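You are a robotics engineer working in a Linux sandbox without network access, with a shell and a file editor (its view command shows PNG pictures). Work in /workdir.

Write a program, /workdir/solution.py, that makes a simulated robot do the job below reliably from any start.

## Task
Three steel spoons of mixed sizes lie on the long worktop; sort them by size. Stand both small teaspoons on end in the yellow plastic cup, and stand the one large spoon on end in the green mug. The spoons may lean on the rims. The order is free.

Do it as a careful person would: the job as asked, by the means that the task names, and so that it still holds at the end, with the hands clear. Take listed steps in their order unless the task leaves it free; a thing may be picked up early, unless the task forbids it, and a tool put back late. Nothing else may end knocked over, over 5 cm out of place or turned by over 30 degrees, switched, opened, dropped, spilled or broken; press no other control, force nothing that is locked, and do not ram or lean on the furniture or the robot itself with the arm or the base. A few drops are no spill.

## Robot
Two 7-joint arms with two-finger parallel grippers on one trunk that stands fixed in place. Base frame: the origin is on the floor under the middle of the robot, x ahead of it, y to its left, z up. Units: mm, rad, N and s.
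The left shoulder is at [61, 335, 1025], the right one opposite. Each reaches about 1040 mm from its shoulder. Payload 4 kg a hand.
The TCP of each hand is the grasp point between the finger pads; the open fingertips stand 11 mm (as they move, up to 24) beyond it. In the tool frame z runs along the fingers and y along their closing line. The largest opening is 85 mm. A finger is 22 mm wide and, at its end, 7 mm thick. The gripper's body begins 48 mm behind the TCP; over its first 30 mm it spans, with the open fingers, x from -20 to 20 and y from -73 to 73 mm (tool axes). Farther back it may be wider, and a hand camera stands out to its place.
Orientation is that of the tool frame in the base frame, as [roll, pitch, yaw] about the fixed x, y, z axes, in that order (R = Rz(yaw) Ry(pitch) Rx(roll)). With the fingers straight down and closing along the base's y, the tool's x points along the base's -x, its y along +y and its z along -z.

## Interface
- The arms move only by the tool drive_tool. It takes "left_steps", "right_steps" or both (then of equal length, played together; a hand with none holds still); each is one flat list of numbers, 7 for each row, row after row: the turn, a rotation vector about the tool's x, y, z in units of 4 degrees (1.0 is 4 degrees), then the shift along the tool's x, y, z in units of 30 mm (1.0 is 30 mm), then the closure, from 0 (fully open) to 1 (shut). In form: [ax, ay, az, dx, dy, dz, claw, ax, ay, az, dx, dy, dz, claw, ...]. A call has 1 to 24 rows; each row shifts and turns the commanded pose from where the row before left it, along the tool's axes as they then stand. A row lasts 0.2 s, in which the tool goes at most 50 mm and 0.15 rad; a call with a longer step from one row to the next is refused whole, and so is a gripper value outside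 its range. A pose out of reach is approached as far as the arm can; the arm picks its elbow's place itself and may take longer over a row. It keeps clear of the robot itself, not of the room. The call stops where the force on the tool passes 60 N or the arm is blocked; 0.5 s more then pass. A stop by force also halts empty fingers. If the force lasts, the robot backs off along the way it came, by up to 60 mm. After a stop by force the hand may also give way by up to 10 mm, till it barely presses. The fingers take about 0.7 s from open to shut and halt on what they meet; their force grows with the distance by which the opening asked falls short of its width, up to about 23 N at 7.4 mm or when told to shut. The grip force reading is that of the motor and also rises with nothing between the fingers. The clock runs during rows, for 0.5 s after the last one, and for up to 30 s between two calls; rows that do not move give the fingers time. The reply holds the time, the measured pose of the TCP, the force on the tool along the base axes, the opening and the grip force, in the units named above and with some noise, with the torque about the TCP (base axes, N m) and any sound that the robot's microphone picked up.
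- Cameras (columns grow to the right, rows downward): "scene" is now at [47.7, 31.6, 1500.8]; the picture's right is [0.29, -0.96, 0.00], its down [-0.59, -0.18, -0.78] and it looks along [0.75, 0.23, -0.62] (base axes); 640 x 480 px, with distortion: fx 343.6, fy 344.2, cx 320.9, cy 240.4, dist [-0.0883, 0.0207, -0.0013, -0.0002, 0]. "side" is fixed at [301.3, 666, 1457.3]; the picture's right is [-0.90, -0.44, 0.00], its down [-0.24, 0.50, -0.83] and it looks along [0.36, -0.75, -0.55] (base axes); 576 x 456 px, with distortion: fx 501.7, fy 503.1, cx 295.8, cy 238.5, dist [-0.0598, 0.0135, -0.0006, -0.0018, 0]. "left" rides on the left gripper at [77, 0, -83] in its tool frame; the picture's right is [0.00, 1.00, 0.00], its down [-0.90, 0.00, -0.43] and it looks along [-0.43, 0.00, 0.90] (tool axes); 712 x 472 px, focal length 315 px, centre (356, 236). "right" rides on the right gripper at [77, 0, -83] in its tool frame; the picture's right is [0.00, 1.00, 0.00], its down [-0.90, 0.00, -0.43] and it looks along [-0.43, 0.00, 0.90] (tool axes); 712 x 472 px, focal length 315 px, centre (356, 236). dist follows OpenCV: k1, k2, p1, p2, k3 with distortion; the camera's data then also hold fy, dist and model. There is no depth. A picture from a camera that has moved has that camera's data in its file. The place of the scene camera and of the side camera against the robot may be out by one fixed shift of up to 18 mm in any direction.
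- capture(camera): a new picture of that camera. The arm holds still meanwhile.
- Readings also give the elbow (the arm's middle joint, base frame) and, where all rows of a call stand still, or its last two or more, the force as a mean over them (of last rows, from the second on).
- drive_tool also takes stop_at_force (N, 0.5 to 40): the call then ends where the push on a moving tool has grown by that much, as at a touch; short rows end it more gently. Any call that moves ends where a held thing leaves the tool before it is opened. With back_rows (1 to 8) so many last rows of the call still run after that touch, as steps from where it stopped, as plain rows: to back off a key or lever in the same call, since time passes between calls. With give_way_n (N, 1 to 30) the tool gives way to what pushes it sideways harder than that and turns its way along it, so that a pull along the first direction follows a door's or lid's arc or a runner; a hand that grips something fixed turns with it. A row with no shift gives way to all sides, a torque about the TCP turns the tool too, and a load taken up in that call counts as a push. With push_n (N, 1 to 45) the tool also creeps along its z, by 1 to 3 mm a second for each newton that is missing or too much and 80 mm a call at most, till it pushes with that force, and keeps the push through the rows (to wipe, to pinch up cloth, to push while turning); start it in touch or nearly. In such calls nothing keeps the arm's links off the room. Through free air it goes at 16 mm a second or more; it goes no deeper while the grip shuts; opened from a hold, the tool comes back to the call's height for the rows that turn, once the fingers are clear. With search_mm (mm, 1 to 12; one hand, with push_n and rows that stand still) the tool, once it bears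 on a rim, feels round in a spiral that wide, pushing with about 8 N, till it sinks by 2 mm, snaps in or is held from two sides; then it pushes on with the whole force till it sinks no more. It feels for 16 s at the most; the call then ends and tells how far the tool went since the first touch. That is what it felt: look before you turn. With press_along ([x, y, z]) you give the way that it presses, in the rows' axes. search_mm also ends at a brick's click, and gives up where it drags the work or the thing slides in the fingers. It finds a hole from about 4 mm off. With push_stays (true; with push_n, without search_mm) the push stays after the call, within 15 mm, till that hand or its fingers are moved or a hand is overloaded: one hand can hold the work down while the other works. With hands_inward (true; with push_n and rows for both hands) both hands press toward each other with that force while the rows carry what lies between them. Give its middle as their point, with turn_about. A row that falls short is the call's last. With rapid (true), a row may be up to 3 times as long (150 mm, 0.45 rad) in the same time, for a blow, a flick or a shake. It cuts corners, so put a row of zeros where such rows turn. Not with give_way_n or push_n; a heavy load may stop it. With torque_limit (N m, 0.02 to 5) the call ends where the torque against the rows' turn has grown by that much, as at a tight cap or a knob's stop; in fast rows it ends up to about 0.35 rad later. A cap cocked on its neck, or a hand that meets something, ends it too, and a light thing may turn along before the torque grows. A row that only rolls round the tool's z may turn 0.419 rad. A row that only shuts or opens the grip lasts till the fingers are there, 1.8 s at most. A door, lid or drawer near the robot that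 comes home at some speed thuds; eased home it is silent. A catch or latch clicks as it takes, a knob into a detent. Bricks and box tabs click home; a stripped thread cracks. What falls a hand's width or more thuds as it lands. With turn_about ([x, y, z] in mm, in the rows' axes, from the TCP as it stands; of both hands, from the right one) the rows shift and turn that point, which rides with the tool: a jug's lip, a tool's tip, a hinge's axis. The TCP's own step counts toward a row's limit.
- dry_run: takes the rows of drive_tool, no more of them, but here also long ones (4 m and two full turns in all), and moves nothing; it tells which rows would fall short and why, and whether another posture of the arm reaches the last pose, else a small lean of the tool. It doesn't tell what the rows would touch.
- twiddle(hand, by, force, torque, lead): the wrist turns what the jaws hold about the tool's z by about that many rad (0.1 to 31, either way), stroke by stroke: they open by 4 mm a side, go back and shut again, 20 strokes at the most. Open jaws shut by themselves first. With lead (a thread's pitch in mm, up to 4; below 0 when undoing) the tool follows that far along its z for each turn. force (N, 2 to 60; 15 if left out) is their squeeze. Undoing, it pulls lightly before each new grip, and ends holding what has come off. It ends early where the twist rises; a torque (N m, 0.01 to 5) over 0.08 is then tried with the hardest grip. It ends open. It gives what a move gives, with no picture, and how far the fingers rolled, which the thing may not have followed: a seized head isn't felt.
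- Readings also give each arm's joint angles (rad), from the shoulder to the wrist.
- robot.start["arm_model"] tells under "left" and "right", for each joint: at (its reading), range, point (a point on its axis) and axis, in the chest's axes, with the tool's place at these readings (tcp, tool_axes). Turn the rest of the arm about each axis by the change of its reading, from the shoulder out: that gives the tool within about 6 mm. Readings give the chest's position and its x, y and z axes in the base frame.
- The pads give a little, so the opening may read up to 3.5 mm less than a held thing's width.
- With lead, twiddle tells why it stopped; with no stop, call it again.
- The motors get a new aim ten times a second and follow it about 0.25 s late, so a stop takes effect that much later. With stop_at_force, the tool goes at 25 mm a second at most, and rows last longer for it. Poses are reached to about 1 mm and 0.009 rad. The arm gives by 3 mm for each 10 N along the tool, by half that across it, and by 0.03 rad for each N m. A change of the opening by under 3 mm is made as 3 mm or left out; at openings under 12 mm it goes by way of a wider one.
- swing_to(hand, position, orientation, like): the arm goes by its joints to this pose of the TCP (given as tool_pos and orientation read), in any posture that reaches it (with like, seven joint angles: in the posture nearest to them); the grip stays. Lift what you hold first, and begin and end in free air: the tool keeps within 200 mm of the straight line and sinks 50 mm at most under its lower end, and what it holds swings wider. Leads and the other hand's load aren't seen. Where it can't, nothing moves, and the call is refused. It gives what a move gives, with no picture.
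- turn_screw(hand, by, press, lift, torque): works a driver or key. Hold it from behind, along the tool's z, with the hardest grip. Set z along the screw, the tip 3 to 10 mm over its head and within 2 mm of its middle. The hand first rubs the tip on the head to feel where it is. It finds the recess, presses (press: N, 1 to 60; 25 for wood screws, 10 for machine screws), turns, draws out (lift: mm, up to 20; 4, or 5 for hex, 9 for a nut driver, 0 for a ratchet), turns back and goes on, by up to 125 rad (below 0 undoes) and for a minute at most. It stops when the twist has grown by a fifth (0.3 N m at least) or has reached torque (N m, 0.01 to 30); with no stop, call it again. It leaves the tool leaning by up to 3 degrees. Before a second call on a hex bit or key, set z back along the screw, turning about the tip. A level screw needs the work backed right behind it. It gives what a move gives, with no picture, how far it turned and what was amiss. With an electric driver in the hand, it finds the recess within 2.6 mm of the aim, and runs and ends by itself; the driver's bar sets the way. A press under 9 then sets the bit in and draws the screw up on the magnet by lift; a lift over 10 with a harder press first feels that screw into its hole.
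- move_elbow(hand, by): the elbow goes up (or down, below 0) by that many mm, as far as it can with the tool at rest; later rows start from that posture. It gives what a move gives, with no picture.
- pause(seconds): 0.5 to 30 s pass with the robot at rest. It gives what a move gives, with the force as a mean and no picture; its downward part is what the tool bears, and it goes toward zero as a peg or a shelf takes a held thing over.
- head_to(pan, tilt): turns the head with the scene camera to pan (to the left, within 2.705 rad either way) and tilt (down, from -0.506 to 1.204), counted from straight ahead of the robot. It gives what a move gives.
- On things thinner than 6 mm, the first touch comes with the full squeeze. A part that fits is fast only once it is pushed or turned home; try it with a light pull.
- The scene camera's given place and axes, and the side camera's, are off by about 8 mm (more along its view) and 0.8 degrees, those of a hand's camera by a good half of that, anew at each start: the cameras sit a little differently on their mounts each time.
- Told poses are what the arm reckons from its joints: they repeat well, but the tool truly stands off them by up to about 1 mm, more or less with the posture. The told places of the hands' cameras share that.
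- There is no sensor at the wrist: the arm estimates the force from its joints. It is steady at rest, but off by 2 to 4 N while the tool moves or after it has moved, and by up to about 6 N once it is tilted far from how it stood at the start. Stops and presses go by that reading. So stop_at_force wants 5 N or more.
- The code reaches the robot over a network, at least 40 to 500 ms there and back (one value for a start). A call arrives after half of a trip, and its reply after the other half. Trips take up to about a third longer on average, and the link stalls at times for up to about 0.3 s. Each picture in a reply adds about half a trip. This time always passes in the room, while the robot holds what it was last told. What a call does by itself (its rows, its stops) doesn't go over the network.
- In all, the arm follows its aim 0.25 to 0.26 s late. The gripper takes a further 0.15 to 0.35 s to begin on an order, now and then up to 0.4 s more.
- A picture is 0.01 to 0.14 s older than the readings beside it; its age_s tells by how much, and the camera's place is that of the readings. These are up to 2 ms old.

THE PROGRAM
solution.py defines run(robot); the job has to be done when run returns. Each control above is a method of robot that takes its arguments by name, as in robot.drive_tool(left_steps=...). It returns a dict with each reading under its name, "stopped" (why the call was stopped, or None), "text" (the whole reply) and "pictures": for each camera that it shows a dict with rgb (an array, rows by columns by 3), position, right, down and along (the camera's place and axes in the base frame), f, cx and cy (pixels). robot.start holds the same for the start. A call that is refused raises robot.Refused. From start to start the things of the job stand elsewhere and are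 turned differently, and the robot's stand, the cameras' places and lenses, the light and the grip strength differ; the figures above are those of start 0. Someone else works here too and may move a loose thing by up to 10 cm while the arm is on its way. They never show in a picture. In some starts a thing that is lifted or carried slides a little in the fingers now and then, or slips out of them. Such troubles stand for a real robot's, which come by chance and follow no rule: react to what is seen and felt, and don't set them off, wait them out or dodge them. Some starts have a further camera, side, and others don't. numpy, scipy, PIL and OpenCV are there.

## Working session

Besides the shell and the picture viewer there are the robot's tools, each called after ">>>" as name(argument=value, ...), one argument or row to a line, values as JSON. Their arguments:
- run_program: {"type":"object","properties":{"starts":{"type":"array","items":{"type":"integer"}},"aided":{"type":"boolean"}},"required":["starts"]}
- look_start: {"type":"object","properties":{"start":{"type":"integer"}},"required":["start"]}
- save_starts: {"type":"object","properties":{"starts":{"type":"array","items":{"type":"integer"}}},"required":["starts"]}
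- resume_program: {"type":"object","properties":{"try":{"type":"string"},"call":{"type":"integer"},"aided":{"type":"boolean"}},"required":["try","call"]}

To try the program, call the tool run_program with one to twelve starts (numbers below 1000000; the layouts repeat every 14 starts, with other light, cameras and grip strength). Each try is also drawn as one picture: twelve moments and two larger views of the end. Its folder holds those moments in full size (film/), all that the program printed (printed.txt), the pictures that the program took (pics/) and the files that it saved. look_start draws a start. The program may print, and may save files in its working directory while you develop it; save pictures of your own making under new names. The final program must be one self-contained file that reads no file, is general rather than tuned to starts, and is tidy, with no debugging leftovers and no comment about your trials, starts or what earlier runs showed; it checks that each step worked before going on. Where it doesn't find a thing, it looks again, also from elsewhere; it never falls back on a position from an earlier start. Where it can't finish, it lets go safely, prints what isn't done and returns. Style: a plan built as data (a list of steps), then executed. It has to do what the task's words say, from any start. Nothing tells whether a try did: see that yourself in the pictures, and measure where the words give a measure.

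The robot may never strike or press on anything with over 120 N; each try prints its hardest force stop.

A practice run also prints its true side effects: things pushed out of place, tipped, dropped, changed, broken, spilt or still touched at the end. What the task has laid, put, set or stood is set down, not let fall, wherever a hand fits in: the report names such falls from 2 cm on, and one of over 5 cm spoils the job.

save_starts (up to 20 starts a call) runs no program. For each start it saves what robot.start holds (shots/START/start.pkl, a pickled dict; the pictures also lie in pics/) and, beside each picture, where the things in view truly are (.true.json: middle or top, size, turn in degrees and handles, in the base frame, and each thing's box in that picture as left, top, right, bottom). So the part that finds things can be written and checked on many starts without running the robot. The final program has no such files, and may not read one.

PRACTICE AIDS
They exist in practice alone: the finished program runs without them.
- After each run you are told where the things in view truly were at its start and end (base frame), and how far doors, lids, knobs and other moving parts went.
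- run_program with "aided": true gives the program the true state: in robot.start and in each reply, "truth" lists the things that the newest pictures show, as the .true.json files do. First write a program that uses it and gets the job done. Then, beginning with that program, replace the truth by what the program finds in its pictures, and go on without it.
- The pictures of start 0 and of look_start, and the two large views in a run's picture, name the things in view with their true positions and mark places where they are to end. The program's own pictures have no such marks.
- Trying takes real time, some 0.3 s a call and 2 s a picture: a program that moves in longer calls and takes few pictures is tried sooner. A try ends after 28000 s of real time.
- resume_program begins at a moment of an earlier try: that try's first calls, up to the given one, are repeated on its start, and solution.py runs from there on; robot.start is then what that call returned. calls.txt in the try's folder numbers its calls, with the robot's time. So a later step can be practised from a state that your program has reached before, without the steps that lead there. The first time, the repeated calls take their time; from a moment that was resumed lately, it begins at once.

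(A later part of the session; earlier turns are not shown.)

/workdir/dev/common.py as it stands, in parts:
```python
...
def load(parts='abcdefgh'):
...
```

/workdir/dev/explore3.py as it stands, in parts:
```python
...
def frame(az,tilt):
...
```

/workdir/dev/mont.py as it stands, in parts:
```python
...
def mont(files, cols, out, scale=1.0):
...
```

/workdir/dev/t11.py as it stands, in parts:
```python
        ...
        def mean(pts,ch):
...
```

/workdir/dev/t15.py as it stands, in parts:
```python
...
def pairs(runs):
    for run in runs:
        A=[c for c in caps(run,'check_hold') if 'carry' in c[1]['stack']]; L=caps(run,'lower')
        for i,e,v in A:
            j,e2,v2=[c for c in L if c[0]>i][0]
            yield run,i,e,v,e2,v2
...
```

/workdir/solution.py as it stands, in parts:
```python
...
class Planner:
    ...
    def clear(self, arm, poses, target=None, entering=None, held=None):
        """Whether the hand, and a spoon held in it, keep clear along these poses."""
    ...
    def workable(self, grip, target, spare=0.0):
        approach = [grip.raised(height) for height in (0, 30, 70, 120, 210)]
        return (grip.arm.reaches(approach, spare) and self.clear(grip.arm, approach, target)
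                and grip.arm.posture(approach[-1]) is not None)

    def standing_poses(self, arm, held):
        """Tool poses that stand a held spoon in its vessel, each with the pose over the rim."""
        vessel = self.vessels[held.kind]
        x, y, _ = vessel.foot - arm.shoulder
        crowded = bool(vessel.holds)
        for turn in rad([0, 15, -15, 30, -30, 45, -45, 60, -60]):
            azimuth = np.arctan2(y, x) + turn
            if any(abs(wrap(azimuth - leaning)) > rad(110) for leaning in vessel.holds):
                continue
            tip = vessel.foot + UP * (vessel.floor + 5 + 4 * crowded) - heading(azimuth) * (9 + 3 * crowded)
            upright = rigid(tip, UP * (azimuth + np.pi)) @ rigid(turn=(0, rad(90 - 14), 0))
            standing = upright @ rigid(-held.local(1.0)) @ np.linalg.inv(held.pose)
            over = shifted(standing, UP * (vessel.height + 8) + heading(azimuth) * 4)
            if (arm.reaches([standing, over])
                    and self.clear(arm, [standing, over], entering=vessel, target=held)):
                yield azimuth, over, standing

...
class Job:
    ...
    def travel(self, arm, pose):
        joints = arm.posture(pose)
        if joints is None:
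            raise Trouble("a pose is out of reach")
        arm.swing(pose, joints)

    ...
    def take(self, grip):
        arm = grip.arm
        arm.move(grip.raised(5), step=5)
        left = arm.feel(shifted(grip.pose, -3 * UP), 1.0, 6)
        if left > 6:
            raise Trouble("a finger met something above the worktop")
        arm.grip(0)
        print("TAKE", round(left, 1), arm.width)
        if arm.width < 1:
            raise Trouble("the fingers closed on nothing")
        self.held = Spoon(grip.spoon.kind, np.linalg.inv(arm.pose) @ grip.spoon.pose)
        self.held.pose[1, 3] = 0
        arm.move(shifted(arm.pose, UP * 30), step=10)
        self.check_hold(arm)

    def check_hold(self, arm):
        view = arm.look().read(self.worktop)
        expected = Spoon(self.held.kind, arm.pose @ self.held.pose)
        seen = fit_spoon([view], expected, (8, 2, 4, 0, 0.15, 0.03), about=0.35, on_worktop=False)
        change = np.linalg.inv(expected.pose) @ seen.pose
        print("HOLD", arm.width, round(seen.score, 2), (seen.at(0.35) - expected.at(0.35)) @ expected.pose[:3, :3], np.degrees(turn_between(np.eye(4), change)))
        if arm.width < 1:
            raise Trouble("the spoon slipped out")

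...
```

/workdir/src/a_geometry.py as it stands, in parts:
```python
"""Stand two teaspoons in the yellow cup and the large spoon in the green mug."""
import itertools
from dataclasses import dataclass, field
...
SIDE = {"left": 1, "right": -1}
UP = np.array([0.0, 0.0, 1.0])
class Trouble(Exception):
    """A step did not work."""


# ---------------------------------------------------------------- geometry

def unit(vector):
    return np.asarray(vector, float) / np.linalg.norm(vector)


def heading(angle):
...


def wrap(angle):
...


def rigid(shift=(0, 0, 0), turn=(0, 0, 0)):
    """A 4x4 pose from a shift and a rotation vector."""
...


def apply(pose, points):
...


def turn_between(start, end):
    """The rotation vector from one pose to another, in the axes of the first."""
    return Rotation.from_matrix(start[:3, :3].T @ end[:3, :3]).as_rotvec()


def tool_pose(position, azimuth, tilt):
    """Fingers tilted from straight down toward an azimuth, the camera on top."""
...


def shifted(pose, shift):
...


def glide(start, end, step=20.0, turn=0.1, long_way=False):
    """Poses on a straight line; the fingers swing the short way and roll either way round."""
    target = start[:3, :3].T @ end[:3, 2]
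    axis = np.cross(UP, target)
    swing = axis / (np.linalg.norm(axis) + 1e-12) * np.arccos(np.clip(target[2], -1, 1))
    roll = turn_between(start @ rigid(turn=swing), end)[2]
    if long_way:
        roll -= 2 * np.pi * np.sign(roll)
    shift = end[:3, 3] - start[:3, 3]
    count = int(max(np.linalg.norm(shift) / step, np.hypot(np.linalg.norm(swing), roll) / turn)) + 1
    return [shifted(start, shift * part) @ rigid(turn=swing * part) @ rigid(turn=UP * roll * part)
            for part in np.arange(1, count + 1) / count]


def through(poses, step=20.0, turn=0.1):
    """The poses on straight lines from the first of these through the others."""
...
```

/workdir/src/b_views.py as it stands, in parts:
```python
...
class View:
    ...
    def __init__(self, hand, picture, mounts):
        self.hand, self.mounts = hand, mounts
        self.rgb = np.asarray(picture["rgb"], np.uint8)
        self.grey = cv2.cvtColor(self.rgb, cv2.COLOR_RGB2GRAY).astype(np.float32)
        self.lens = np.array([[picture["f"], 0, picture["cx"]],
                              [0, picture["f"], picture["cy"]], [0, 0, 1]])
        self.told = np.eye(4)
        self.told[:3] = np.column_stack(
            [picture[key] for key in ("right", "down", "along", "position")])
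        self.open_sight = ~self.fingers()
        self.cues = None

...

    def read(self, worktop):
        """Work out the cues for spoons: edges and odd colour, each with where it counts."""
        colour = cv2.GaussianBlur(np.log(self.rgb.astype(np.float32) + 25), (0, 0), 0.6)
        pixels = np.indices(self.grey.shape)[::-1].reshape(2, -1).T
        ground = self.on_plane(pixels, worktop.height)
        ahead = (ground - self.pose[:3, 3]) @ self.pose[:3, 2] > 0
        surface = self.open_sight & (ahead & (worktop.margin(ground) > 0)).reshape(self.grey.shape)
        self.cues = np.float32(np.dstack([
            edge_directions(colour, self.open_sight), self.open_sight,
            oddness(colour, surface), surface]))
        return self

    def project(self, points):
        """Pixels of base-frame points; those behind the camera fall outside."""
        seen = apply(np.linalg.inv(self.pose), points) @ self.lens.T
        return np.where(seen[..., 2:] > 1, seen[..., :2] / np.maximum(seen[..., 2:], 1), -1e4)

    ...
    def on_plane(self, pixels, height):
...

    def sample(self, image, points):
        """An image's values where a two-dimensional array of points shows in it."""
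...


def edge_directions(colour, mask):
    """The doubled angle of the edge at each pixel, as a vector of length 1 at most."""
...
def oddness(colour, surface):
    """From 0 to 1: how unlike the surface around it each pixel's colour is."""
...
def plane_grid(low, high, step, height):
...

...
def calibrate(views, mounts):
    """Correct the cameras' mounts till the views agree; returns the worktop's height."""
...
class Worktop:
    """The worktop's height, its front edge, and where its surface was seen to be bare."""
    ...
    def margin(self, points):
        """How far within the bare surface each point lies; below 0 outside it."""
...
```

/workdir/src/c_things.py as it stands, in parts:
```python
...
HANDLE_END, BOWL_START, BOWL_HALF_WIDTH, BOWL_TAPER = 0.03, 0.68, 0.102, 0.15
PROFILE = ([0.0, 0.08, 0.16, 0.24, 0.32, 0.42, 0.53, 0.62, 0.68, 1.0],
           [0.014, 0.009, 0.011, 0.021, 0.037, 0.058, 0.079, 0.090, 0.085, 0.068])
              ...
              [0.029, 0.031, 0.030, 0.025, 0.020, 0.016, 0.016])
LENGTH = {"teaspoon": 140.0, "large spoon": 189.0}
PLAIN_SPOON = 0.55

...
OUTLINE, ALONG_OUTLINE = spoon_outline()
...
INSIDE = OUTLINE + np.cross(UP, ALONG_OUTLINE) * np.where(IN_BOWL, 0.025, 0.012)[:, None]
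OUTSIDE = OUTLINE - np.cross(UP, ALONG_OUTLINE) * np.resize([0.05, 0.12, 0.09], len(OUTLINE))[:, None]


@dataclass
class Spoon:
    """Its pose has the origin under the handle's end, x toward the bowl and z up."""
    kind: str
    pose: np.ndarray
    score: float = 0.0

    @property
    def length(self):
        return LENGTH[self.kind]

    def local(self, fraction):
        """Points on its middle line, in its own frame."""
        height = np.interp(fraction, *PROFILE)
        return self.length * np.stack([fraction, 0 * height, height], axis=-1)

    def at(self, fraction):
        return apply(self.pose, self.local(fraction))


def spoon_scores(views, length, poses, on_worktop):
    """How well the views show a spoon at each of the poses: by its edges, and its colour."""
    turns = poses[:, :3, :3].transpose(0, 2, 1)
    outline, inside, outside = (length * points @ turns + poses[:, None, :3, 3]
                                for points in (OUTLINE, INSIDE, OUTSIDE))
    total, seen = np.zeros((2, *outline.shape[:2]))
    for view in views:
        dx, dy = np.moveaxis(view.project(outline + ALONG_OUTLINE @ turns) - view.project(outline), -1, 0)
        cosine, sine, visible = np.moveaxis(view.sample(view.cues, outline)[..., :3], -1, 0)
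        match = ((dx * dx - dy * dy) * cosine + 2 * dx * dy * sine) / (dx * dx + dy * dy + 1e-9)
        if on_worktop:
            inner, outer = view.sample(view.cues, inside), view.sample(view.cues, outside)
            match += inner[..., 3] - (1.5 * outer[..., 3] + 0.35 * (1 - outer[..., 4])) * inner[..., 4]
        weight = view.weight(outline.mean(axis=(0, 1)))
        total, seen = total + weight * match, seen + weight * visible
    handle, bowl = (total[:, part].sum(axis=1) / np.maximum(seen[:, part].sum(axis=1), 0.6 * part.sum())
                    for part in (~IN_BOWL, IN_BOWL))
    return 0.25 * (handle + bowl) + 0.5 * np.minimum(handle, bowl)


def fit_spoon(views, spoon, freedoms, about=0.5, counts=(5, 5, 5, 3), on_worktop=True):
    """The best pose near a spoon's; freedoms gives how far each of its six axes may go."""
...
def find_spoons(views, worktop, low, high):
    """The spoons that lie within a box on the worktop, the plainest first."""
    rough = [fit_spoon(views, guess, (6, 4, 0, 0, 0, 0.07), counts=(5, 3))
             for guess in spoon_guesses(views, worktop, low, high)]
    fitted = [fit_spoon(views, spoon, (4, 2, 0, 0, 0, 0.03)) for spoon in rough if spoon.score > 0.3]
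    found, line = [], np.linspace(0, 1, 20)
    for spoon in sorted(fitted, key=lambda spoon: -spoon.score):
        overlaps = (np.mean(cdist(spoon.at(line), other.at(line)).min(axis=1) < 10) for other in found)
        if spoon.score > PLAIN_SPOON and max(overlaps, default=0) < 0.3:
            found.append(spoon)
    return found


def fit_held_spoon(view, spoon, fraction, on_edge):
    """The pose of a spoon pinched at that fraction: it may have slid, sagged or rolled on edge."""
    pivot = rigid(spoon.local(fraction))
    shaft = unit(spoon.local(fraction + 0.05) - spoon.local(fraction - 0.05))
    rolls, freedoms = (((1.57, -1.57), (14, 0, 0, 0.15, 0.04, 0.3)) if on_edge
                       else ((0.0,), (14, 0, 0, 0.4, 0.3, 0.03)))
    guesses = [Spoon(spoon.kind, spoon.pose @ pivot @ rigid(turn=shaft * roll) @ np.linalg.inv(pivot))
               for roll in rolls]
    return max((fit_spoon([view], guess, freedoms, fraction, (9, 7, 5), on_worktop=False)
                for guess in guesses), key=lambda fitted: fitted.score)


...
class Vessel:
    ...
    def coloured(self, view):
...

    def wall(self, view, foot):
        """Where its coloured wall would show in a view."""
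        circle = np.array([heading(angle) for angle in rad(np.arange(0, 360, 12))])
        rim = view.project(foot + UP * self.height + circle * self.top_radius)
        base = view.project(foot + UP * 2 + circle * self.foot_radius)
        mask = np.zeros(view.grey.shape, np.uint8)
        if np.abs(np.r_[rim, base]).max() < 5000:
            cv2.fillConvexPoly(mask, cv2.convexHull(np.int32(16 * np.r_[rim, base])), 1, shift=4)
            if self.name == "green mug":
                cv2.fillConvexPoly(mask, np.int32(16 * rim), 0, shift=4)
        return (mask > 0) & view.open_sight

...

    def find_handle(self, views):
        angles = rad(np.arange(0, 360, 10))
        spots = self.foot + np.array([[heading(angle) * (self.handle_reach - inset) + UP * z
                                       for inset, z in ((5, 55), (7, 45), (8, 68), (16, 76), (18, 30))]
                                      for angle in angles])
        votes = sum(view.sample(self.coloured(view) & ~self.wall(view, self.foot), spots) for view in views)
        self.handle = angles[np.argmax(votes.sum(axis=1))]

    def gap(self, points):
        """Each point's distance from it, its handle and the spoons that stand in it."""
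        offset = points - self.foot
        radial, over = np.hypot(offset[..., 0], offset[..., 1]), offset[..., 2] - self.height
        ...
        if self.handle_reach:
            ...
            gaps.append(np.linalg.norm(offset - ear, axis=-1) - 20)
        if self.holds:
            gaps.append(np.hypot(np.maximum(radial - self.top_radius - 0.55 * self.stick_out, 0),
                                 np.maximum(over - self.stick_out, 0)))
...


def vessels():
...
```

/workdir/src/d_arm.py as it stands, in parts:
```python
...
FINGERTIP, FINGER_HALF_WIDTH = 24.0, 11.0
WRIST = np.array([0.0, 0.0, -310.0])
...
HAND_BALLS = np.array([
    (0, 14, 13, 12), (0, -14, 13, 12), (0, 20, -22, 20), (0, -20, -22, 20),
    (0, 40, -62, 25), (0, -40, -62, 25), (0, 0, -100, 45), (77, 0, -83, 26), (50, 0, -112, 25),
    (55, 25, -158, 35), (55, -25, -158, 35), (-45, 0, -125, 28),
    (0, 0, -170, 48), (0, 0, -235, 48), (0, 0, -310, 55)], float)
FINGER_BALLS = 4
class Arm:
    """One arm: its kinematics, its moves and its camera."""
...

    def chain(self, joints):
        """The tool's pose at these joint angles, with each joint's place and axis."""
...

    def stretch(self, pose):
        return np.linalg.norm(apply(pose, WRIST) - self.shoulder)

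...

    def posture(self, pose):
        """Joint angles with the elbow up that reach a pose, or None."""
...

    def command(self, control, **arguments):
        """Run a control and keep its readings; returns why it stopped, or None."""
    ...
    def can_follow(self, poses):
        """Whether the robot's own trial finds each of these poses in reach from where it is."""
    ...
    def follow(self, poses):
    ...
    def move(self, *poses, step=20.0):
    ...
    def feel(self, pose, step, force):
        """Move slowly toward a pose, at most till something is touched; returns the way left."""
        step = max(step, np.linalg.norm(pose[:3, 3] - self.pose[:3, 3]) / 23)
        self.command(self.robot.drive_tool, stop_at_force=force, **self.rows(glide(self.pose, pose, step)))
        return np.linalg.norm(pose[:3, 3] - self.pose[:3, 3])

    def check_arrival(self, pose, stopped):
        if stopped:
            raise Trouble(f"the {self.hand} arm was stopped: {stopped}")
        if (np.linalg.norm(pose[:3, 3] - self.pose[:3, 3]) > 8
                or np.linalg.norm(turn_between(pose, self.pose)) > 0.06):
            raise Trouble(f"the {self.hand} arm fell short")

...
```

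View /workdir/v/a.png

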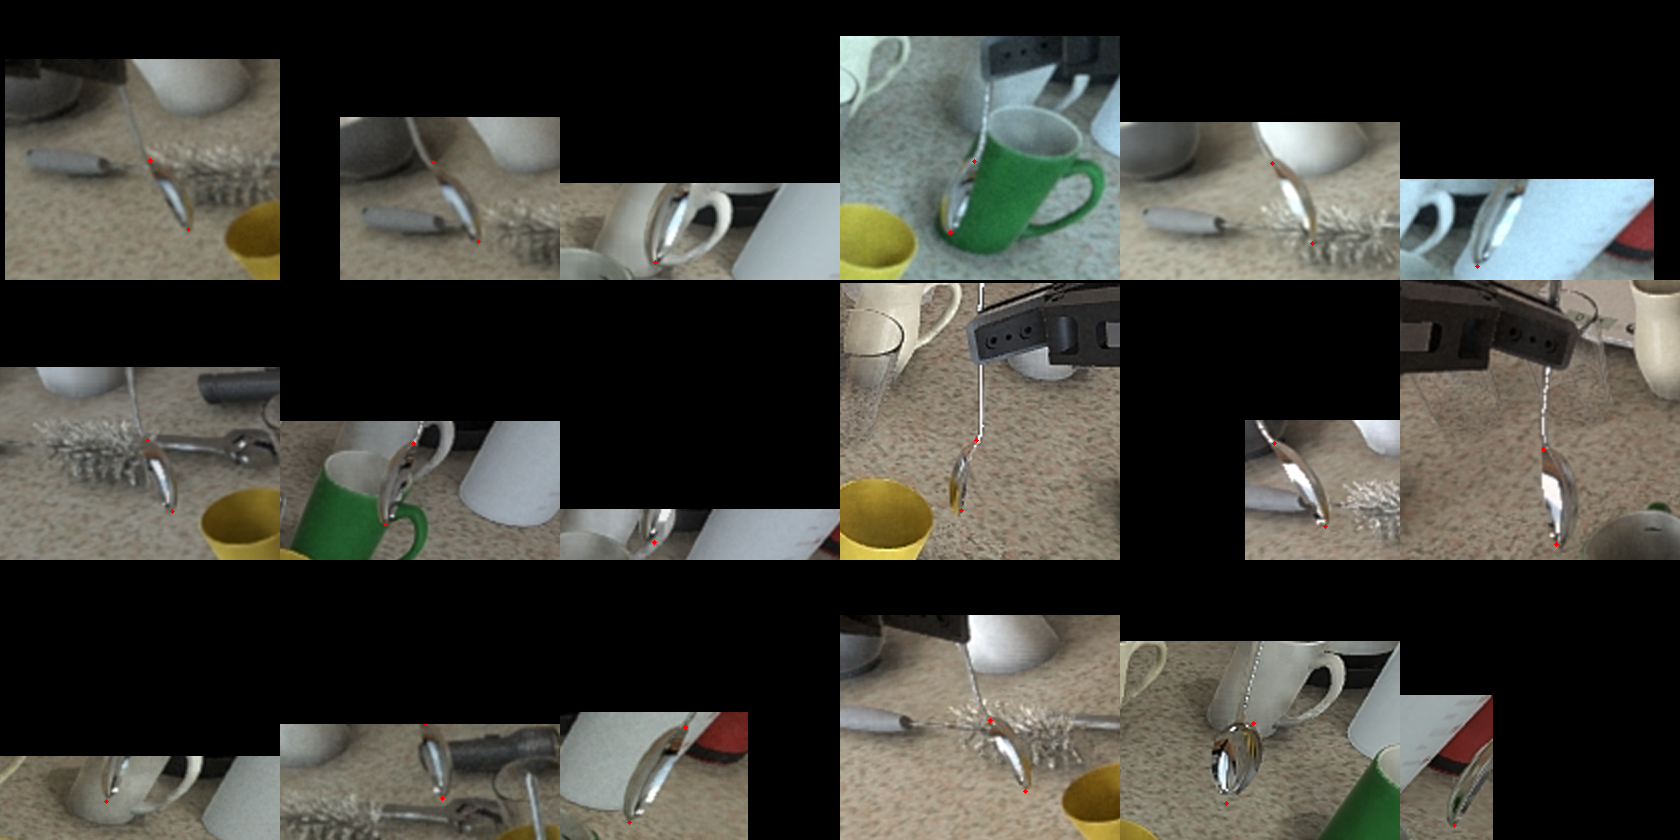

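```bash
cd /workdir; cp -r src /tmp/src_draft; python3 - <<'E'
def sub(p,old,new):
    s=open(p).read(); assert old in s,(p,old); open(p,'w').write(s.replace(old,new))
def between(p,a,b,new):
    s=open(p).read(); i=s.index(a); j=s.index(b,i) if b else len(s); open(p,'w').write(s[:i]+new+s[j:])
g='src/a_geometry.py'
sub(g,'''    """A step did not work."""
''','''    """A step did not work."""


class Mishap(Trouble):
    """A step was undone by chance, so the same way may be tried again."""
''')
sub(g,'''def turn_between(''','''def apply_all(poses, points):
    """The points as each of an array of poses places them."""
    poses = np.asarray(poses)
    return points @ poses[..., :3, :3].swapaxes(-1, -2) + poses[..., None, :3, 3]


def turn_between(''')
sub(g,'''def glide(''','''def distance(start, end):
    return np.linalg.norm(end[:3, 3] - start[:3, 3])


def glide(''')
v='src/b_views.py'
sub(v,'''        self.lens = np.array''','''        self.colour = cv2.GaussianBlur(np.log(self.rgb.astype(np.float32) + 25), (0, 0), 0.6)
        self.lens = np.array''')
between(v,'    def read(self','    def project','''    def read(self, worktop, vessels=()):
        """Work out the cues for spoons: edges and odd colour, each with where it counts."""
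        sight = self.open_sight.copy()
        for vessel in vessels:
            sight &= ~vessel.silhouette(self, vessel.foot, spare=4)
        pixels = np.indices(sight.shape)[::-1].reshape(2, -1).T
        ground = self.on_plane(pixels, worktop.height)
        ahead = (ground - self.pose[:3, 3]) @ self.pose[:3, 2] > 0
        surface = sight & (ahead & (worktop.margin(ground) > 0)).reshape(sight.shape)
        self.cues = np.float32(np.dstack([
            edge_directions(self.colour, sight), sight, oddness(self.colour, surface), surface]))
        return self

    def change(self, earlier):
        """From 0 to 1: how much each pixel differs from an earlier view from the same pose."""
        return oddness(self.colour - earlier.colour, self.open_sight) ** 4

''')
t='src/c_things.py'
sub(t,'''        return apply(self.pose, self.local(fraction))
''','''        return apply(self.pose, self.local(fraction))

    def turned(self, fraction, turn, shift=(0, 0, 0)):
        """The same spoon moved in its own axes, about a point of its middle line."""
        pivot = self.local(fraction)
        return Spoon(self.kind, self.pose @ rigid(pivot + shift, turn) @ rigid(-pivot))

    def gap(self, points):
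        """Each point's distance from the boxes round its handle and its bowl."""
        local = apply(np.linalg.inv(self.pose), points)
        boxes = self.length * np.array([[(0.35, 0, 0.04), (0.35, 0.03, 0.05)],
                                        [(0.84, 0, 0.05), (0.16, BOWL_HALF_WIDTH, 0.05)]])
        return np.min([np.linalg.norm(np.maximum(np.abs(local - middle) - half, 0), axis=-1)
                       for middle, half in boxes], axis=0)
''')
sub(t,'''len(OUTLINE))[:, None]
''','''len(OUTLINE))[:, None]
HULL = np.vstack([OUTLINE[::5], [(0, 0, 0), (0.84, 0, 0), (1, 0, PROFILE[1][-1])]])
''')
sub(t,'''    turns = poses[:, :3, :3].transpose(0, 2, 1)
    outline, inside, outside = (length * points @ turns + poses[:, None, :3, 3]
                                for points in (OUTLINE, INSIDE, OUTSIDE))
''','''    outline, onward, inside, outside = (
        apply_all(poses, length * points)
        for points in (OUTLINE, OUTLINE + ALONG_OUTLINE / length, INSIDE, OUTSIDE))
''')
sub(t,"view.project(outline + ALONG_OUTLINE @ turns)","view.project(onward)")
between(t,'def fit_held_spoon','\n\n# -----','''def rolled_on_edge(view, spoon, fraction):
    """A spoon pinched at that fraction, after a quarter roll to the side that the view shows."""
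    shaft = unit(spoon.local(fraction + 0.05) - spoon.local(fraction - 0.05))
    return max((spoon.turned(fraction, shaft * roll) for roll in rad([90, -90])),
               key=lambda rolled: fit_spoon([view], rolled, (6, 0, 0, 0, 0.06, 0.15), fraction,
                                            on_worktop=False).score)


def hanging_spoon(view, earlier, spoon, fraction, pinch_axis):
    """A held spoon as it may have slid and swung in the fingers, by what is new in a side view."""
    change = cv2.GaussianBlur(view.change(earlier), (0, 0), 1.5)
    line = np.r_[np.linspace(0.5, 0.98, 20), np.linspace(1.04, 1.12, 4)]
    points = spoon.local(line) - np.outer(np.interp(line, (0.68, 0.84, 1), (0, 0.03, 0)), UP * spoon.length)
    moves = list(itertools.product(range(-12, 25, 3), rad(range(-30, 31, 2))))
    options = [spoon.turned(fraction, pinch_axis @ spoon.pose[:3, :3] * swing, (slide, 0, 0))
               for slide, swing in moves]
    seen = view.sample(change, apply_all([option.pose for option in options], points))
    scores = seen[:, :20].mean(axis=1) - 0.2 * seen[:, 20:].mean(axis=1) - np.abs(moves) @ [0.002, 0.2]
    return Spoon(spoon.kind, options[np.argmax(scores)].pose, scores.max())
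''')
between(t,'    def wall(self','    def find_handle','''    def silhouette(self, view, foot, spare=0, mouth=True):
        """Where it would show in a view, with or without its mouth."""
        circle = np.array([heading(angle) for angle in rad(np.arange(0, 360, 12))])
        rim = view.project(foot + UP * (self.height + spare) + circle * (self.top_radius + spare))
        base = view.project(foot + UP * 2 + circle * (self.foot_radius + spare))
        mask = np.zeros(view.grey.shape, np.uint8)
        if np.abs(np.r_[rim, base]).max() < 5000:
            cv2.fillConvexPoly(mask, cv2.convexHull(np.int32(16 * np.r_[rim, base])), 1, shift=4)
            if not mouth:
                cv2.fillConvexPoly(mask, np.int32(16 * rim), 0, shift=4)
        return (mask > 0) & view.open_sight

    def locate(self, views, height, least_share=0.7):
        """Find its foot; False if the views show less than that share of it, standing."""
        masks = [self.coloured(view) for view in views]

        def counts(foot):
            walls = [self.silhouette(view, foot, mouth=self.name == "yellow cup") for view in views]
            return np.sum([(np.count_nonzero(wall & mask), np.count_nonzero(wall))
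                           for wall, mask in zip(walls, masks)], axis=0)

        def score(foot):
            return counts(foot) @ [2, -1]

        guesses = [] if self.foot is None else [self.foot]
        for view, mask in zip(views, masks):
            _, _, stats, centres = cv2.connectedComponentsWithStats(np.uint8(mask))
            for blob in 1 + np.argsort(-stats[1:, cv2.CC_STAT_AREA])[:2]:
                middle = view.on_plane(centres[[blob]], height + self.height / 2)[0]
                guesses.append(middle - UP * self.height / 2)
        guesses = [guess for guess in guesses if counts(guess)[0] > 200]
        if not guesses:
            return False
        foot = max(guesses, key=score)
        for step in (16, 8, 8, 4, 4, 2, 2, 1, 1):
            foot = max([foot] + [foot + step * heading(angle) for angle in rad(np.arange(0, 360, 45))],
                       key=score)
        matched, expected = counts(foot)
        print("LOCATE", self.name, len(views), None if self.foot is None else (foot - self.foot), round(matched / expected, 2), self.foot is not None and round(counts(self.foot)[0] / matched, 2))  # DEBUG
        if matched < least_share * expected:
            return False
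        if self.foot is None or counts(self.foot)[0] < (0.88 if len(views) < 3 else 1.0) * matched:
            self.foot = foot
        return True

''')
sub(t,"self.coloured(view) & ~self.wall(view, self.foot), spots) for view in views)","self.coloured(view) & ~self.silhouette(view, self.foot), spots)\n                    for view in views)")
sub(t,'''    def gap(self, points):
        """Each point's distance from it,''','''    def new_handle(self, view, earlier):
        """How plainly a handle that was not in the earlier view leans on its rim, and which way."""
        azimuths, along = rad(np.arange(0, 360, 5)), np.linspace(-0.3, 0.6, 12)[:, None] * self.stick_out
        lines = [[self.foot + heading(azimuth) * (self.top_radius - 3 + along * slope)
                  + UP * (self.height + along) for azimuth in azimuths] for slope in (0.3, 0.45, 0.6, 0.75)]
        change = cv2.GaussianBlur(view.change(earlier), (0, 0), 0.8)
        scores = np.max([view.sample(change, np.array(fan)).mean(axis=1) for fan in lines], axis=0)
        return scores.max(), azimuths[np.argmax(scores)]

    def gap(self, points):
        """Each point's distance from it,''')
a='src/d_arm.py'
between(a,'    def stretch(','    def posture','''    def stretch(self, poses):
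        """How far the wrist is from the shoulder at a pose, or at each of an array of poses."""
        return np.linalg.norm(apply_all(poses, WRIST[None])[..., 0, :] - self.shoulder, axis=-1)

    def reaches(self, poses, spare=0.0):
        stretch = self.stretch(poses)
        return (330 < stretch) & (stretch < 725 - spare)

''')
sub(a,'''    def chain(''','''    @property
    def holding(self):
        return self.opening == 0 and self.width > 1 and self.readings[self.hand + "_gripper_force"] > 5

    def chain(''')
sub(a,'''        step = max(step, np.linalg.norm(pose[:3, 3] - self.pose[:3, 3]) / 23)
        self.command(self.robot.drive_tool, stop_at_force=force, **self.rows(glide(self.pose, pose, step)))
        return np.linalg.norm(pose[:3, 3] - self.pose[:3, 3])
''','''        way = glide(self.pose, pose, max(step, distance(self.pose, pose) / 23))
        self.command(self.robot.drive_tool, stop_at_force=force, **self.rows(way))
        return distance(self.pose, pose)
''')
sub(a,'''        if (np.linalg.norm(pose[:3, 3] - self.pose[:3, 3]) > 8
                or np.linalg.norm(turn_between(pose, self.pose)) > 0.06):
''','''        if distance(pose, self.pose) > 8 or np.linalg.norm(turn_between(pose, self.pose)) > 0.06:
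''')
sub(a,'''        if stopped:
            raise''','''        if stopped and "left the tool" in stopped:
            raise Mishap("the spoon slipped out")
        if stopped:
            raise''')
E
cat > src/e_planner.py <<'E'


# ---------------------------------------------------------------- planning

# Poses of the left hand (x, y, z, azimuth, tilt); the right hand's are their mirror images.
PARKING = (580, 330, 1080, -35, 72)
SURVEY = [(660, 400, 1060, 25, 26), (690, 290, 1050, -10, 20), (660, 160, 1060, -50, 28),
          (740, 50, 1060, 5, 38)]
SECOND_SURVEY = [(680, 520, 1040, 10, 20), (860, 400, 1060, 0, 45), (900, 200, 1060, -25, 50),
                 (900, 0, 1060, -15, 55), (700, 100, 1020, -30, 15), (700, 330, 1020, -60, 15)]
PICK_OPENING = 24.0
# Where the fingers' rear corner meets the handle, as a fraction of the spoon's length.
STAND_GRIP = {"teaspoon": 0.25, "large spoon": 0.38}
SHIFT_GRIP = 0.5
LEAST_GAP = 6.0


def station(hand, x, y, z, azimuth, tilt):
    return tool_pose((x, y * SIDE[hand], z), rad(azimuth) * SIDE[hand], rad(tilt))


def hold_on(spoon, fraction, tilt, roll=0.0):
    """The tool over a spoon's handle, its lowest finger corner on the worktop.

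    A tilt above 0 points the fingers toward the bowl; the camera is always on top.
    """
    hold = rigid(turn=(roll, 0, 0)) @ tool_pose((0, 0, 0), 0 if tilt >= 0 else np.pi, abs(tilt))
    corner = apply(hold, (-FINGER_HALF_WIDTH, 0, FINGERTIP))
    lift = abs(np.sin(roll)) * (PICK_OPENING / 2 + 7)
    return shifted(hold, [fraction * spoon.length, 0, lift] - corner)


@dataclass
class Grip:
    """A way to take a lying spoon: hold is the tool's pose in the spoon's frame."""
    arm: Arm
    spoon: Spoon
    hold: np.ndarray

    @property
    def pose(self):
        return self.spoon.pose @ self.hold

    @property
    def held(self):
        """The spoon in the tool's frame."""
        return Spoon(self.spoon.kind, np.linalg.inv(self.hold))

    def raised(self, height):
        """The pose over the grip, drawn toward the shoulder to stay in reach."""
        inward = unit((self.arm.shoulder - self.pose[:3, 3]) * [1, 1, 0])
        return shifted(self.pose, UP * height + inward * 0.42 * max(0, height - 30))

    def approach(self):
        return [self.raised(height) for height in (210, 120, 70, 30, 0)]


class Routes:
    """The least risky ways to carry a spoon low, over a lattice of turns, places and heights."""
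    STEP, LEVELS = 20.0, (0.0, 24.0)

    def __init__(self, planner, grip, turns, first, toward):
        self.planner, self.grip = planner, grip
        middle = grip.spoon.at(0.5)
        low = np.floor((np.minimum(toward - middle, 0)[:2] - (140, 240)) / self.STEP)
        high = np.ceil((np.maximum(toward - middle, 0)[:2] + (140, 240)) / self.STEP)
        spans = [self.STEP * np.arange(a, b + 1) for a, b in zip(low, high)]
        shifts = np.stack(np.meshgrid(*spans, self.LEVELS, indexing="ij"), axis=-1)
        self.poses = np.array([np.tile(self.skimming(turn), (*shifts.shape[:3], 1, 1)) for turn in turns])
        self.poses[..., :3, 3] += shifts
        self.risk = np.full(self.poses.shape[:4], np.inf)
        reached = grip.arm.reaches(self.poses, spare=2)
        self.risk[reached] = planner.risk(grip, self.poses[reached])
        self.total = np.full(self.risk.shape, np.inf)
        self.total[(first, *(-low).astype(int), 0)] = 0
        while True:
            better = np.minimum(self.total, ndimage.minimum_filter(self.total, 3) + self.risk)
            if np.array_equal(better, self.total):
                break
            self.total = better

    def skimming(self, turn):
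        """The tool turned like that, the spoon's middle in its place and just off the worktop."""
        held = self.grip.held
        lowest = apply(turn, np.r_[apply(held.pose, held.length * HULL), FINGER_CORNERS])[:, 2].min()
        clearance = 10 + 10 * abs((turn @ held.pose)[2, 0])
        x, y, _ = self.grip.spoon.at(0.5) - apply(turn, held.at(0.5))
        return shifted(turn, (x, y, self.planner.worktop.height + clearance - lowest))

    def best(self, extra, count):
        """The ways to the few nodes where the risk so far and this further risk are least."""
        totals = (self.total + extra).ravel()
        for node in np.argsort(totals)[:count]:
            if np.isfinite(totals[node]):
                yield self.way_to(np.unravel_index(node, self.total.shape))

    def way_to(self, node):
        way = [self.poses[node]]
        while self.total[node] > 0:
            near = np.array(list(itertools.product(
                *(range(max(i - 1, 0), min(i + 2, n)) for i, n in zip(node, self.total.shape)))))
            node = tuple(near[np.argmin(self.total[tuple(near.T)] + 0.1 * np.abs(near - node).sum(axis=1))])
            way.append(self.poses[node])
        return way[::-1]


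class Planner:
    """Chooses grips and ways that are in reach and keep clear of everything known."""

    def __init__(self, arms, worktop, vessels, lying):
        self.arms, self.worktop, self.vessels, self.lying = arms, worktop, vessels, lying
        self.barred = []

    def gaps(self, arm, poses, target=None, held=None, entering=None):
        """At each pose, how near the hand and a spoon in it come to anything but the target."""
        balls, radii, body = apply_all(poses, HAND_BALLS[:, :3]), HAND_BALLS[:, 3], np.s_[:, FINGER_BALLS:]
        things = [thing for thing in (*self.vessels.values(), *self.lying)
                  if thing is not target and thing is not entering]
        other_hand = apply(station(OTHER[arm.hand], *PARKING), HAND_BALLS[:, :3])
        gaps = [(balls[..., 2] - self.worktop.height - radii)[body], (self.worktop.gap(balls) - radii)[body]]
        gaps += [thing.gap(balls) - radii for thing in things]
        gaps += [np.linalg.norm(balls - ball, axis=-1) - radii - radius - 20
                 for ball, radius in zip(other_hand, radii)]
        if entering:
            gaps.append((entering.gap(balls, bare=True) - radii)[body])
        if held:
            hull = apply_all(poses, apply(held.pose, held.length * HULL))
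            gaps += [thing.gap(hull) for thing in things]
        return np.min([gap.min(axis=1) for gap in gaps], axis=0)

    def open_way(self, arm, poses, spare=0.0, **context):
        return arm.reaches(poses, spare).all() and self.gaps(arm, poses, **context).min() > LEAST_GAP

    def exposure(self, hull):
        """How bad a slip would be: high up, by the front edge, or by the things at the back."""
        height = hull[..., 2].mean(axis=-1) - self.worktop.height
        depth, fling = self.worktop.depth(hull).min(axis=-1), 50 + 1.5 * height
        clearing = self.worktop.clearing(hull).min(axis=-1)
        return (1 + height / 40 + 10 * np.maximum(1 - depth / fling, 0) ** 2
                + np.maximum(depth - 150, 0) / 100 + 3 * np.maximum(1 - clearing / 70, 0))

    def risk(self, grip, poses):
        held = grip.held
        hull = apply_all(poses, apply(held.pose, held.length * HULL))
        gaps = self.gaps(grip.arm, poses, grip.spoon, held)
        free = (gaps > LEAST_GAP) & (self.worktop.gap(hull).min(axis=-1) > LEAST_GAP)
        return np.where(free, self.exposure(hull) + 6 * np.maximum(1 - gaps / 30, 0), np.inf)

    def workable(self, grip, target, spare=0.0):
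        return (not any(arm is grip.arm and distance(pose, grip.pose) < 10
                        and np.linalg.norm(turn_between(pose, grip.pose)) < 0.06 for arm, pose in self.barred)
                and self.open_way(grip.arm, grip.approach(), spare, target=target)
                and grip.arm.posture(grip.approach()[0]) is not None)

    def standing_poses(self, arm, held):
        """Tool poses that stand a held spoon in its vessel, each with the pose over the rim."""
        vessel = self.vessels[held.kind]
        x, y, _ = vessel.foot - arm.shoulder
        crowded = bool(vessel.holds)
        for turn in rad([0, 15, -15, 30, -30, 45, -45, 60, -60]):
            azimuth = np.arctan2(y, x) + turn
            if any(abs(wrap(azimuth - leaning)) > rad(110) for leaning in vessel.holds):
                continue
            over, standing = vessel.entry(held, azimuth)
            if self.open_way(arm, [over, standing], entering=vessel):
                yield azimuth, over

    def stand_grips(self, spoon, target, tilts=(20, 15, 26, 10, 32), spare=0.0):
        """Grips from which a spoon can be stood in its vessel, the best first."""
        for tilt in rad(tilts):
            hold = hold_on(spoon, STAND_GRIP[spoon.kind], tilt)
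            for arm in sorted(self.arms.values(), key=lambda arm: arm.stretch(spoon.pose @ hold)):
                grip = Grip(arm, spoon, hold)
                if self.workable(grip, target, spare) and any(self.standing_poses(arm, grip.held)):
                    yield grip

    def deliveries(self, grip):
        """Ways to the vessel: low, turning the spoon upright, then up beside it and over the rim."""
        held, vessel = grip.held, self.vessels[grip.spoon.kind]
        endings = list(self.standing_poses(grip.arm, held))[:5]
        for long_way, (azimuth, over) in itertools.product((False, True), endings):
            turns = [grip.pose, *glide(grip.pose, over, np.inf, long_way=long_way)]
            if len(turns) > 45:
                continue
            routes = Routes(self, grip, turns, 0, vessel.foot)
            tops = routes.poses[-1].copy()
            tops[..., 2, 3] = over[2, 3]
            rows = 8 + np.linalg.norm(tops[..., :3, 3] - over[:3, 3], axis=-1) / 10
            extra = np.full(routes.total.shape, np.inf)
            extra[-1] = rows * self.exposure(apply_all(tops, apply(held.pose, held.length * HULL)))
            for low in routes.best(extra, 25):
                top = shifted(low[-1], UP * (over[2, 3] - low[-1][2, 3]))
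                if (self.open_way(grip.arm, glide(low[-1], top), target=grip.spoon, held=held)
                        and self.open_way(grip.arm, glide(top, over), held=held, entering=vessel)):
                    yield Way(low, [top, over], azimuth)
                    break

    def shift_grips(self, spoon):
        """Grips by the middle of the handle, for a spoon that has to be laid anew first."""
        leans = sorted(itertools.product(range(-45, 46, 9), (0, 8, -8, 16, -16, 24, -24)),
                       key=lambda lean: abs(lean[0]) + 3 * abs(lean[1]))
        for tilt, roll in rad(leans):
            hold = hold_on(spoon, SHIFT_GRIP + 0.1 * (tilt < 0), tilt, roll)
            for arm in self.arms.values():
                if self.workable(Grip(arm, spoon, hold), spoon, spare=6):
                    yield Grip(arm, spoon, hold)

    def shifts(self, grip):
        """Low ways to a free place where the spoon lies right for being stood in its vessel."""
        spoon, yaws = grip.spoon, rad(np.arange(-160, 161, 8))
        routes = Routes(self, grip, [rigid(turn=UP * yaw) @ grip.pose for yaw in yaws],
                        len(yaws) // 2, spoon.at(0.5))
        places = routes.poses @ grip.held.pose
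        places[..., 2, 3] = self.worktop.height
        hull = apply_all(places, spoon.length * HULL)
        regrips = places @ hold_on(spoon, STAND_GRIP[spoon.kind], rad(20))
        suits = (np.any([arm.reaches(regrips, 25) for arm in self.arms.values()], axis=0)
                 & grip.arm.reaches(places @ grip.hold, 10) & (self.worktop.margin(hull).min(axis=-1) > 25))
        for thing in (*self.vessels.values(), *self.lying):
            suits &= (thing is spoon) | (thing.gap(hull).min(axis=-1) > 30)
        suits[..., 1:] = False
        for low in routes.best(np.where(suits, 12 * routes.risk, np.inf), 300):
            pose = low[-1] @ grip.held.pose
            laid = Spoon(spoon.kind, shifted(pose, UP * (self.worktop.height - pose[2, 3])))
            if (len(low) > 2 and self.open_way(grip.arm, Grip(grip.arm, laid, grip.hold).approach(), target=spoon)
                    and any(self.stand_grips(laid, spoon, tilts=(20,), spare=20))):
                yield Way(low, laid=laid)

    def handling(self, kind):
        """A grip on a spoon of this kind, and whether it can be stood from there at once."""
        spoons = [spoon for spoon in self.lying if spoon.kind == kind]
        for spoon in spoons:
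            for grip in itertools.islice(self.stand_grips(spoon, spoon), 3):
                if any(self.deliveries(grip)):
                    return grip, True
        for spoon in spoons:
            for grip in itertools.islice(self.shift_grips(spoon), 8):
                if any(self.shifts(grip)):
                    return grip, False
        return None, False
E
python3 - <<'E'
def sub(p,old,new):
    s=open(p).read(); assert old in s,(p,old); open(p,'w').write(s.replace(old,new))
sub('src/e_planner.py','''class Routes:''','''@dataclass
class Way:
    """The tool's poses for a carry: to a vessel that it enters at an azimuth, or to a new place."""
    low: list
    high: list = field(default_factory=list)
    azimuth: float = 0.0
    laid: Spoon = None


class Routes:''')
sub('src/e_planner.py','''        crowded = bool(vessel.holds)
        for turn''','''        for turn''')
sub('src/a_geometry.py','UP = np','OTHER = {"left": "right", "right": "left"}\nUP = np')
sub('src/d_arm.py','WRIST = ','FINGER_CORNERS = np.array(list(itertools.product((-11, 11), (-12, 12), [FINGERTIP])))\nWRIST = ')
t='src/c_things.py'
sub(t,'''    def gap(self, points):
        """Each point's distance from it, its handle and the spoons that stand in it."""''','''    def entry(self, held, azimuth):
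        """The tool's poses with a held spoon over the rim, and standing; it leans to the azimuth."""
        crowded = len(self.holds)
        tip = self.foot + UP * (self.floor + 6 + 4 * crowded) - heading(azimuth) * (9 + 3 * crowded)
        upright = rigid(tip, UP * (azimuth + np.pi)) @ rigid(turn=(0, rad(90 - 14), 0))
        standing = upright @ rigid(-held.local(1.0)) @ np.linalg.inv(held.pose)
        return shifted(standing, UP * (self.height + 8 + 22 * crowded) + heading(azimuth) * 4), standing

    def gap(self, points, bare=False):
        """Each point's distance from it, its handle and, unless bare, the spoons in it."""''')
sub(t,"        if self.holds:\n","        if self.holds and not bare:\n")
E
cat > src/f_job.py <<'E'


# ---------------------------------------------------------------- the job

COUNT = {"teaspoon": 2, "large spoon": 1}
WORK_AREA = (500, -800), (1100, 800)
TRAVEL_HEIGHT = 250.0
ATTEMPTS = 10

PLAN = [("survey",), ("stand", "teaspoon", 1), ("stand", "teaspoon", 2), ("stand", "large spoon", 1),
        ("survey",), ("stand", "large spoon", 1), ("stand", "teaspoon", 1), ("stand", "teaspoon", 2)]
STANDING = [("watch",), ("approach",), ("aim", 70), ("choose_way", "deliveries"), ("aim", 18), ("pinch",),
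            ("check_hold",), ("carry",), ("hover",), ("align",), ("lower",), ("release",), ("confirm",)]
SHIFTING = [("approach",), ("aim", 70), ("choose_way", "shifts"), ("aim", 18), ("pinch",),
            ("carry",), ("lay",), ("aim", 70), ("rise",)]


def execute(actor, steps):
    for name, *arguments in steps:
        getattr(actor, name)(*arguments)


class Errand:
    """The steps that take one spoon to its vessel, or to a better place on the worktop."""

    def __init__(self, job, grip):
        self.job, self.planner, self.grip, self.arm = job, job.planner, grip, grip.arm
        self.watcher, self.vessel = job.arms[OTHER[grip.arm.hand]], job.vessels[grip.spoon.kind]
        self.backdrop = self.way = self.held = self.pinched_width = None
        self.trail = []

    def look(self):
        return self.arm.look().read(self.job.worktop, self.job.vessels.values())

    def watch(self):
        """The idle hand pictures the vessel beforehand, to tell later what has come to it."""
        self.backdrop = self.watcher.look()

    def approach(self):
        self.job.travel(self.arm, self.grip.approach()[0])
        self.arm.grip(PICK_OPENING)

    def aim(self, height):
        """Go over the spoon and look whether it lies as expected."""
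        self.arm.move(self.grip.raised(height))
        seen = fit_spoon([self.look()], self.grip.spoon, (7, 5, 0, 0, 0, 0.07))
        print("AIM", height, round(seen.score, 2), (seen.at(0.5) - self.grip.spoon.at(0.5)).round(1))  # DEBUG
        if seen.score < FAINT_SPOON:
            raise Mishap("the spoon is not where it was")
        self.grip.spoon.pose = seen.pose

    def choose_way(self, sort):
        for way in itertools.islice(getattr(self.planner, sort)(self.grip), 10):
            if self.arm.can_follow(through([self.grip.pose, *way.low, *way.high])):
                self.way = way
                print("WAY", sort, len(way.low), np.degrees(way.azimuth).round(), way.low[-1][:3, 3].round())  # DEBUG
                return
        raise Trouble("the arm cannot carry the spoon from this grip")

    def pinch(self):
        self.arm.move(self.grip.raised(5), step=5)
        if self.arm.feel(shifted(self.grip.pose, -3 * UP), 1.0, 6) > 6:
            raise Trouble("a finger met something above the worktop")
        self.arm.grip(0)
        print("PINCH", self.arm.width)  # DEBUG
        if not self.arm.holding:
            raise Trouble("the fingers closed on nothing")
        self.held = Spoon(self.grip.spoon.kind, np.linalg.inv(self.arm.pose) @ self.grip.spoon.pose)
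        self.held.pose[1, 3] = 0
        self.pinched_width, self.trail = self.arm.width, [self.arm.pose]

    def in_hand(self):
        return Spoon(self.held.kind, self.arm.pose @ self.held.pose)

    def check_hold(self):
        score = fit_spoon([self.look()], self.in_hand(), (4, 2, 0, 0, 0, 0.03)).score
        print("HOLD", round(score, 2))  # DEBUG
        if score < FAINT_SPOON:
            raise Trouble("the spoon is not in the fingers as planned")

    def take_along(self, poses, step):
        self.arm.follow(through([self.arm.pose, *poses], step, 0.145))
        self.trail += poses
        if not self.arm.holding:
            raise Mishap("the spoon slipped out")

    def carry(self):
        self.take_along(self.way.low[:1], 4)
        self.take_along(self.way.low[1:], 30)

    def find_vessel(self):
        """Look whether the vessel has been moved; returns the side view, and how far it went."""
        view, before = self.watcher.look(), self.vessel.foot
        self.vessel.locate([view], self.job.worktop.height, least_share=0.55)
        return view, np.linalg.norm(self.vessel.foot - before)

    def hover(self):
        self.find_vessel()
        top = self.way.high[0]
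        self.take_along([top, self.entry(top)[0]], 20)

    def entry(self, start):
        """The poses over the rim and standing, for the spoon and the vessel as they are now."""
        for turn in rad([0, 15, -15, 30, -30]):
            over, standing = self.vessel.entry(self.held, self.way.azimuth + turn)
            if self.planner.gaps(self.arm, through([start, over, standing]), self.grip.spoon,
                                 entering=self.vessel).min() > 0 and self.arm.reaches([over, standing], -5).all():
                self.way.azimuth += turn
                return over, standing
        raise Trouble(f"the {self.vessel.name} cannot be reached")

    def align(self):
        """See how the spoon hangs by now, and put its tip over the vessel's middle."""
        fraction = STAND_GRIP[self.held.kind] + 0.04
        for _ in range(3):
            spoon = self.in_hand()
            if self.arm.width < 0.5 * self.pinched_width:
                spoon = rolled_on_edge(self.arm.look().read(self.job.worktop), spoon, fraction)
                self.pinched_width = self.arm.width
            view, moved = self.find_vessel()
            seen = hanging_spoon(view, self.backdrop, spoon, fraction, self.arm.pose[:3, 1])
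            print("HANG", self.arm.width, round(seen.score, 2), (seen.at(1.0) - spoon.at(1.0)) @ spoon.pose[:3, :3])  # DEBUG
            if seen.score > 0.35 and not moved and np.linalg.norm(seen.at(1.0) - spoon.at(1.0)) > 7:
                spoon = seen
            self.held.pose = np.linalg.inv(self.arm.pose) @ spoon.pose
            over, _ = self.entry(self.arm.pose)
            if distance(self.arm.pose, over) < 5:
                return
            self.take_along([over], 12)

    def lower(self):
        _, standing = self.entry(self.arm.pose)
        self.take_along([shifted(standing, UP * 35)], 14)
        short = self.arm.feel(standing, 4, 7)
        print("LOWER", round(short, 1), self.arm.width)  # DEBUG
        if not self.arm.holding:
            raise Mishap("the spoon slipped out")
        if short > 22 or self.find_vessel()[1] > 25:
            raise Mishap(f"the spoon did not get into the {self.vessel.name}")

    def release(self):
        self.arm.grip(20)
        self.job.lying[:] = [spoon for spoon in self.job.lying if spoon is not self.grip.spoon]
        self.vessel.holds.append(self.way.azimuth)
        self.trail = []
        self.withdraw()

    def confirm(self):
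        view, _ = self.find_vessel()
        score, azimuth = self.vessel.new_handle(view, self.backdrop)
        print("CONFIRM", round(score, 2), np.degrees(azimuth).round())  # DEBUG
        if score < NEW_HANDLE:
            raise Mishap(f"no new spoon shows in the {self.vessel.name}")

    def lay(self):
        self.grip.spoon.pose = self.way.laid.pose
        self.arm.feel(shifted(self.grip.pose, -UP), 1.5, 6)
        self.arm.grip(PICK_OPENING)
        self.trail = []

    def rise(self):
        self.arm.move(self.grip.approach()[0])
        self.job.park(self.arm)

    def withdraw(self):
        """Draw the fingers straight back, then go up and to the parking pose."""
        back = self.arm.pose @ rigid((0, 0, -70))
        rise = max(self.job.worktop.height + TRAVEL_HEIGHT - back[2, 3], 0)
        inward = unit((self.arm.shoulder - back[:3, 3]) * [1, 1, 0])
        self.arm.move(back, shifted(back, (UP + 0.4 * inward) * rise), step=15)
        self.job.park(self.arm)

    def abandon(self):
        """Lay a spoon that is still held back where it came from, and take the hand away."""
        if self.arm.holding and self.trail:
            with contextlib.suppress(Trouble):
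                self.arm.move(*self.trail[:0:-1], shifted(self.trail[0], UP * 2))
        if self.arm.holding:
            self.arm.grip(PICK_OPENING)
        if distance(self.arm.pose, station(self.arm.hand, *PARKING)) > 10:
            with contextlib.suppress(Trouble):
                self.withdraw()
        self.job.park(self.arm)
        if self.backdrop and len(self.trail) > 1:
            score, azimuth = self.vessel.new_handle(self.watcher.look(), self.backdrop)
            print("FELL IN?", round(score, 2))  # DEBUG
            if score > NEW_HANDLE:
                self.vessel.holds.append(azimuth)


class Job:
    """What is known of the room, and the steps of the plan."""

    def __init__(self, robot):
        readings, self.mounts = dict(robot.start), {hand: np.eye(4) for hand in SIDE}
        self.arms = {hand: Arm(robot, hand, readings, self.mounts) for hand in SIDE}
        self.vessels, self.lying = vessels(), []
        self.worktop = self.planner = None

    def travel(self, arm, pose):
        joints = arm.posture(pose)
        if joints is None:
            raise Trouble("a pose is out of reach")
        arm.swing(pose, joints)

    def park(self, *arms):
        for arm in arms or self.arms.values():
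            parking = station(arm.hand, *PARKING)
            if distance(arm.pose, parking) > 5:
                self.travel(arm, parking)

    def tour(self, spots):
        """Pictures from each hand in turn at these spots, and at its parking pose."""
        self.park()
        views = []
        for arm in self.arms.values():
            for pose in (station(arm.hand, *spot) for spot in (*spots, PARKING)):
                if spots is SURVEY or self.planner is None or self.planner.open_way(arm, [pose]):
                    self.travel(arm, pose)
                    views.append(arm.look())
            self.park(arm)
        return views

    def survey(self):
        """Find the vessels and the lying spoons; if any is missing, look again from elsewhere."""
        views = []
        for spots in (SURVEY, SECOND_SURVEY):
            views += self.tour(spots)
            if self.take_stock(views):
                return
        for vessel in self.vessels.values():
            if not vessel.locate(views, self.worktop.height, least_share=0.55):
                raise Trouble(f"the {vessel.name} was not seen standing")

    def take_stock(self, views):
        """Update what is known from these views; returns whether everything is accounted for."""
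        if self.worktop is None:
            self.worktop = Worktop(views, calibrate(views, self.mounts))
        if not all([vessel.locate(views, self.worktop.height) for vessel in self.vessels.values()]):
            return False
        self.vessels["large spoon"].find_handle(views)
        self.planner = self.planner or Planner(self.arms, self.worktop, self.vessels, self.lying)
        found = find_spoons([view.read(self.worktop, self.vessels.values()) for view in views],
                            self.worktop, *WORK_AREA)
        print("SURVEY", [(s.kind[:3], *s.at(0.5)[:2].round().astype(int).tolist(), round(float(s.score), 2)) for s in found])  # DEBUG
        self.lying.clear()
        complete = True
        for kind, count in COUNT.items():
            holds = self.vessels[kind].holds
            spoons = [spoon for rank, spoon in enumerate(spoon for spoon in found if spoon.kind == kind)
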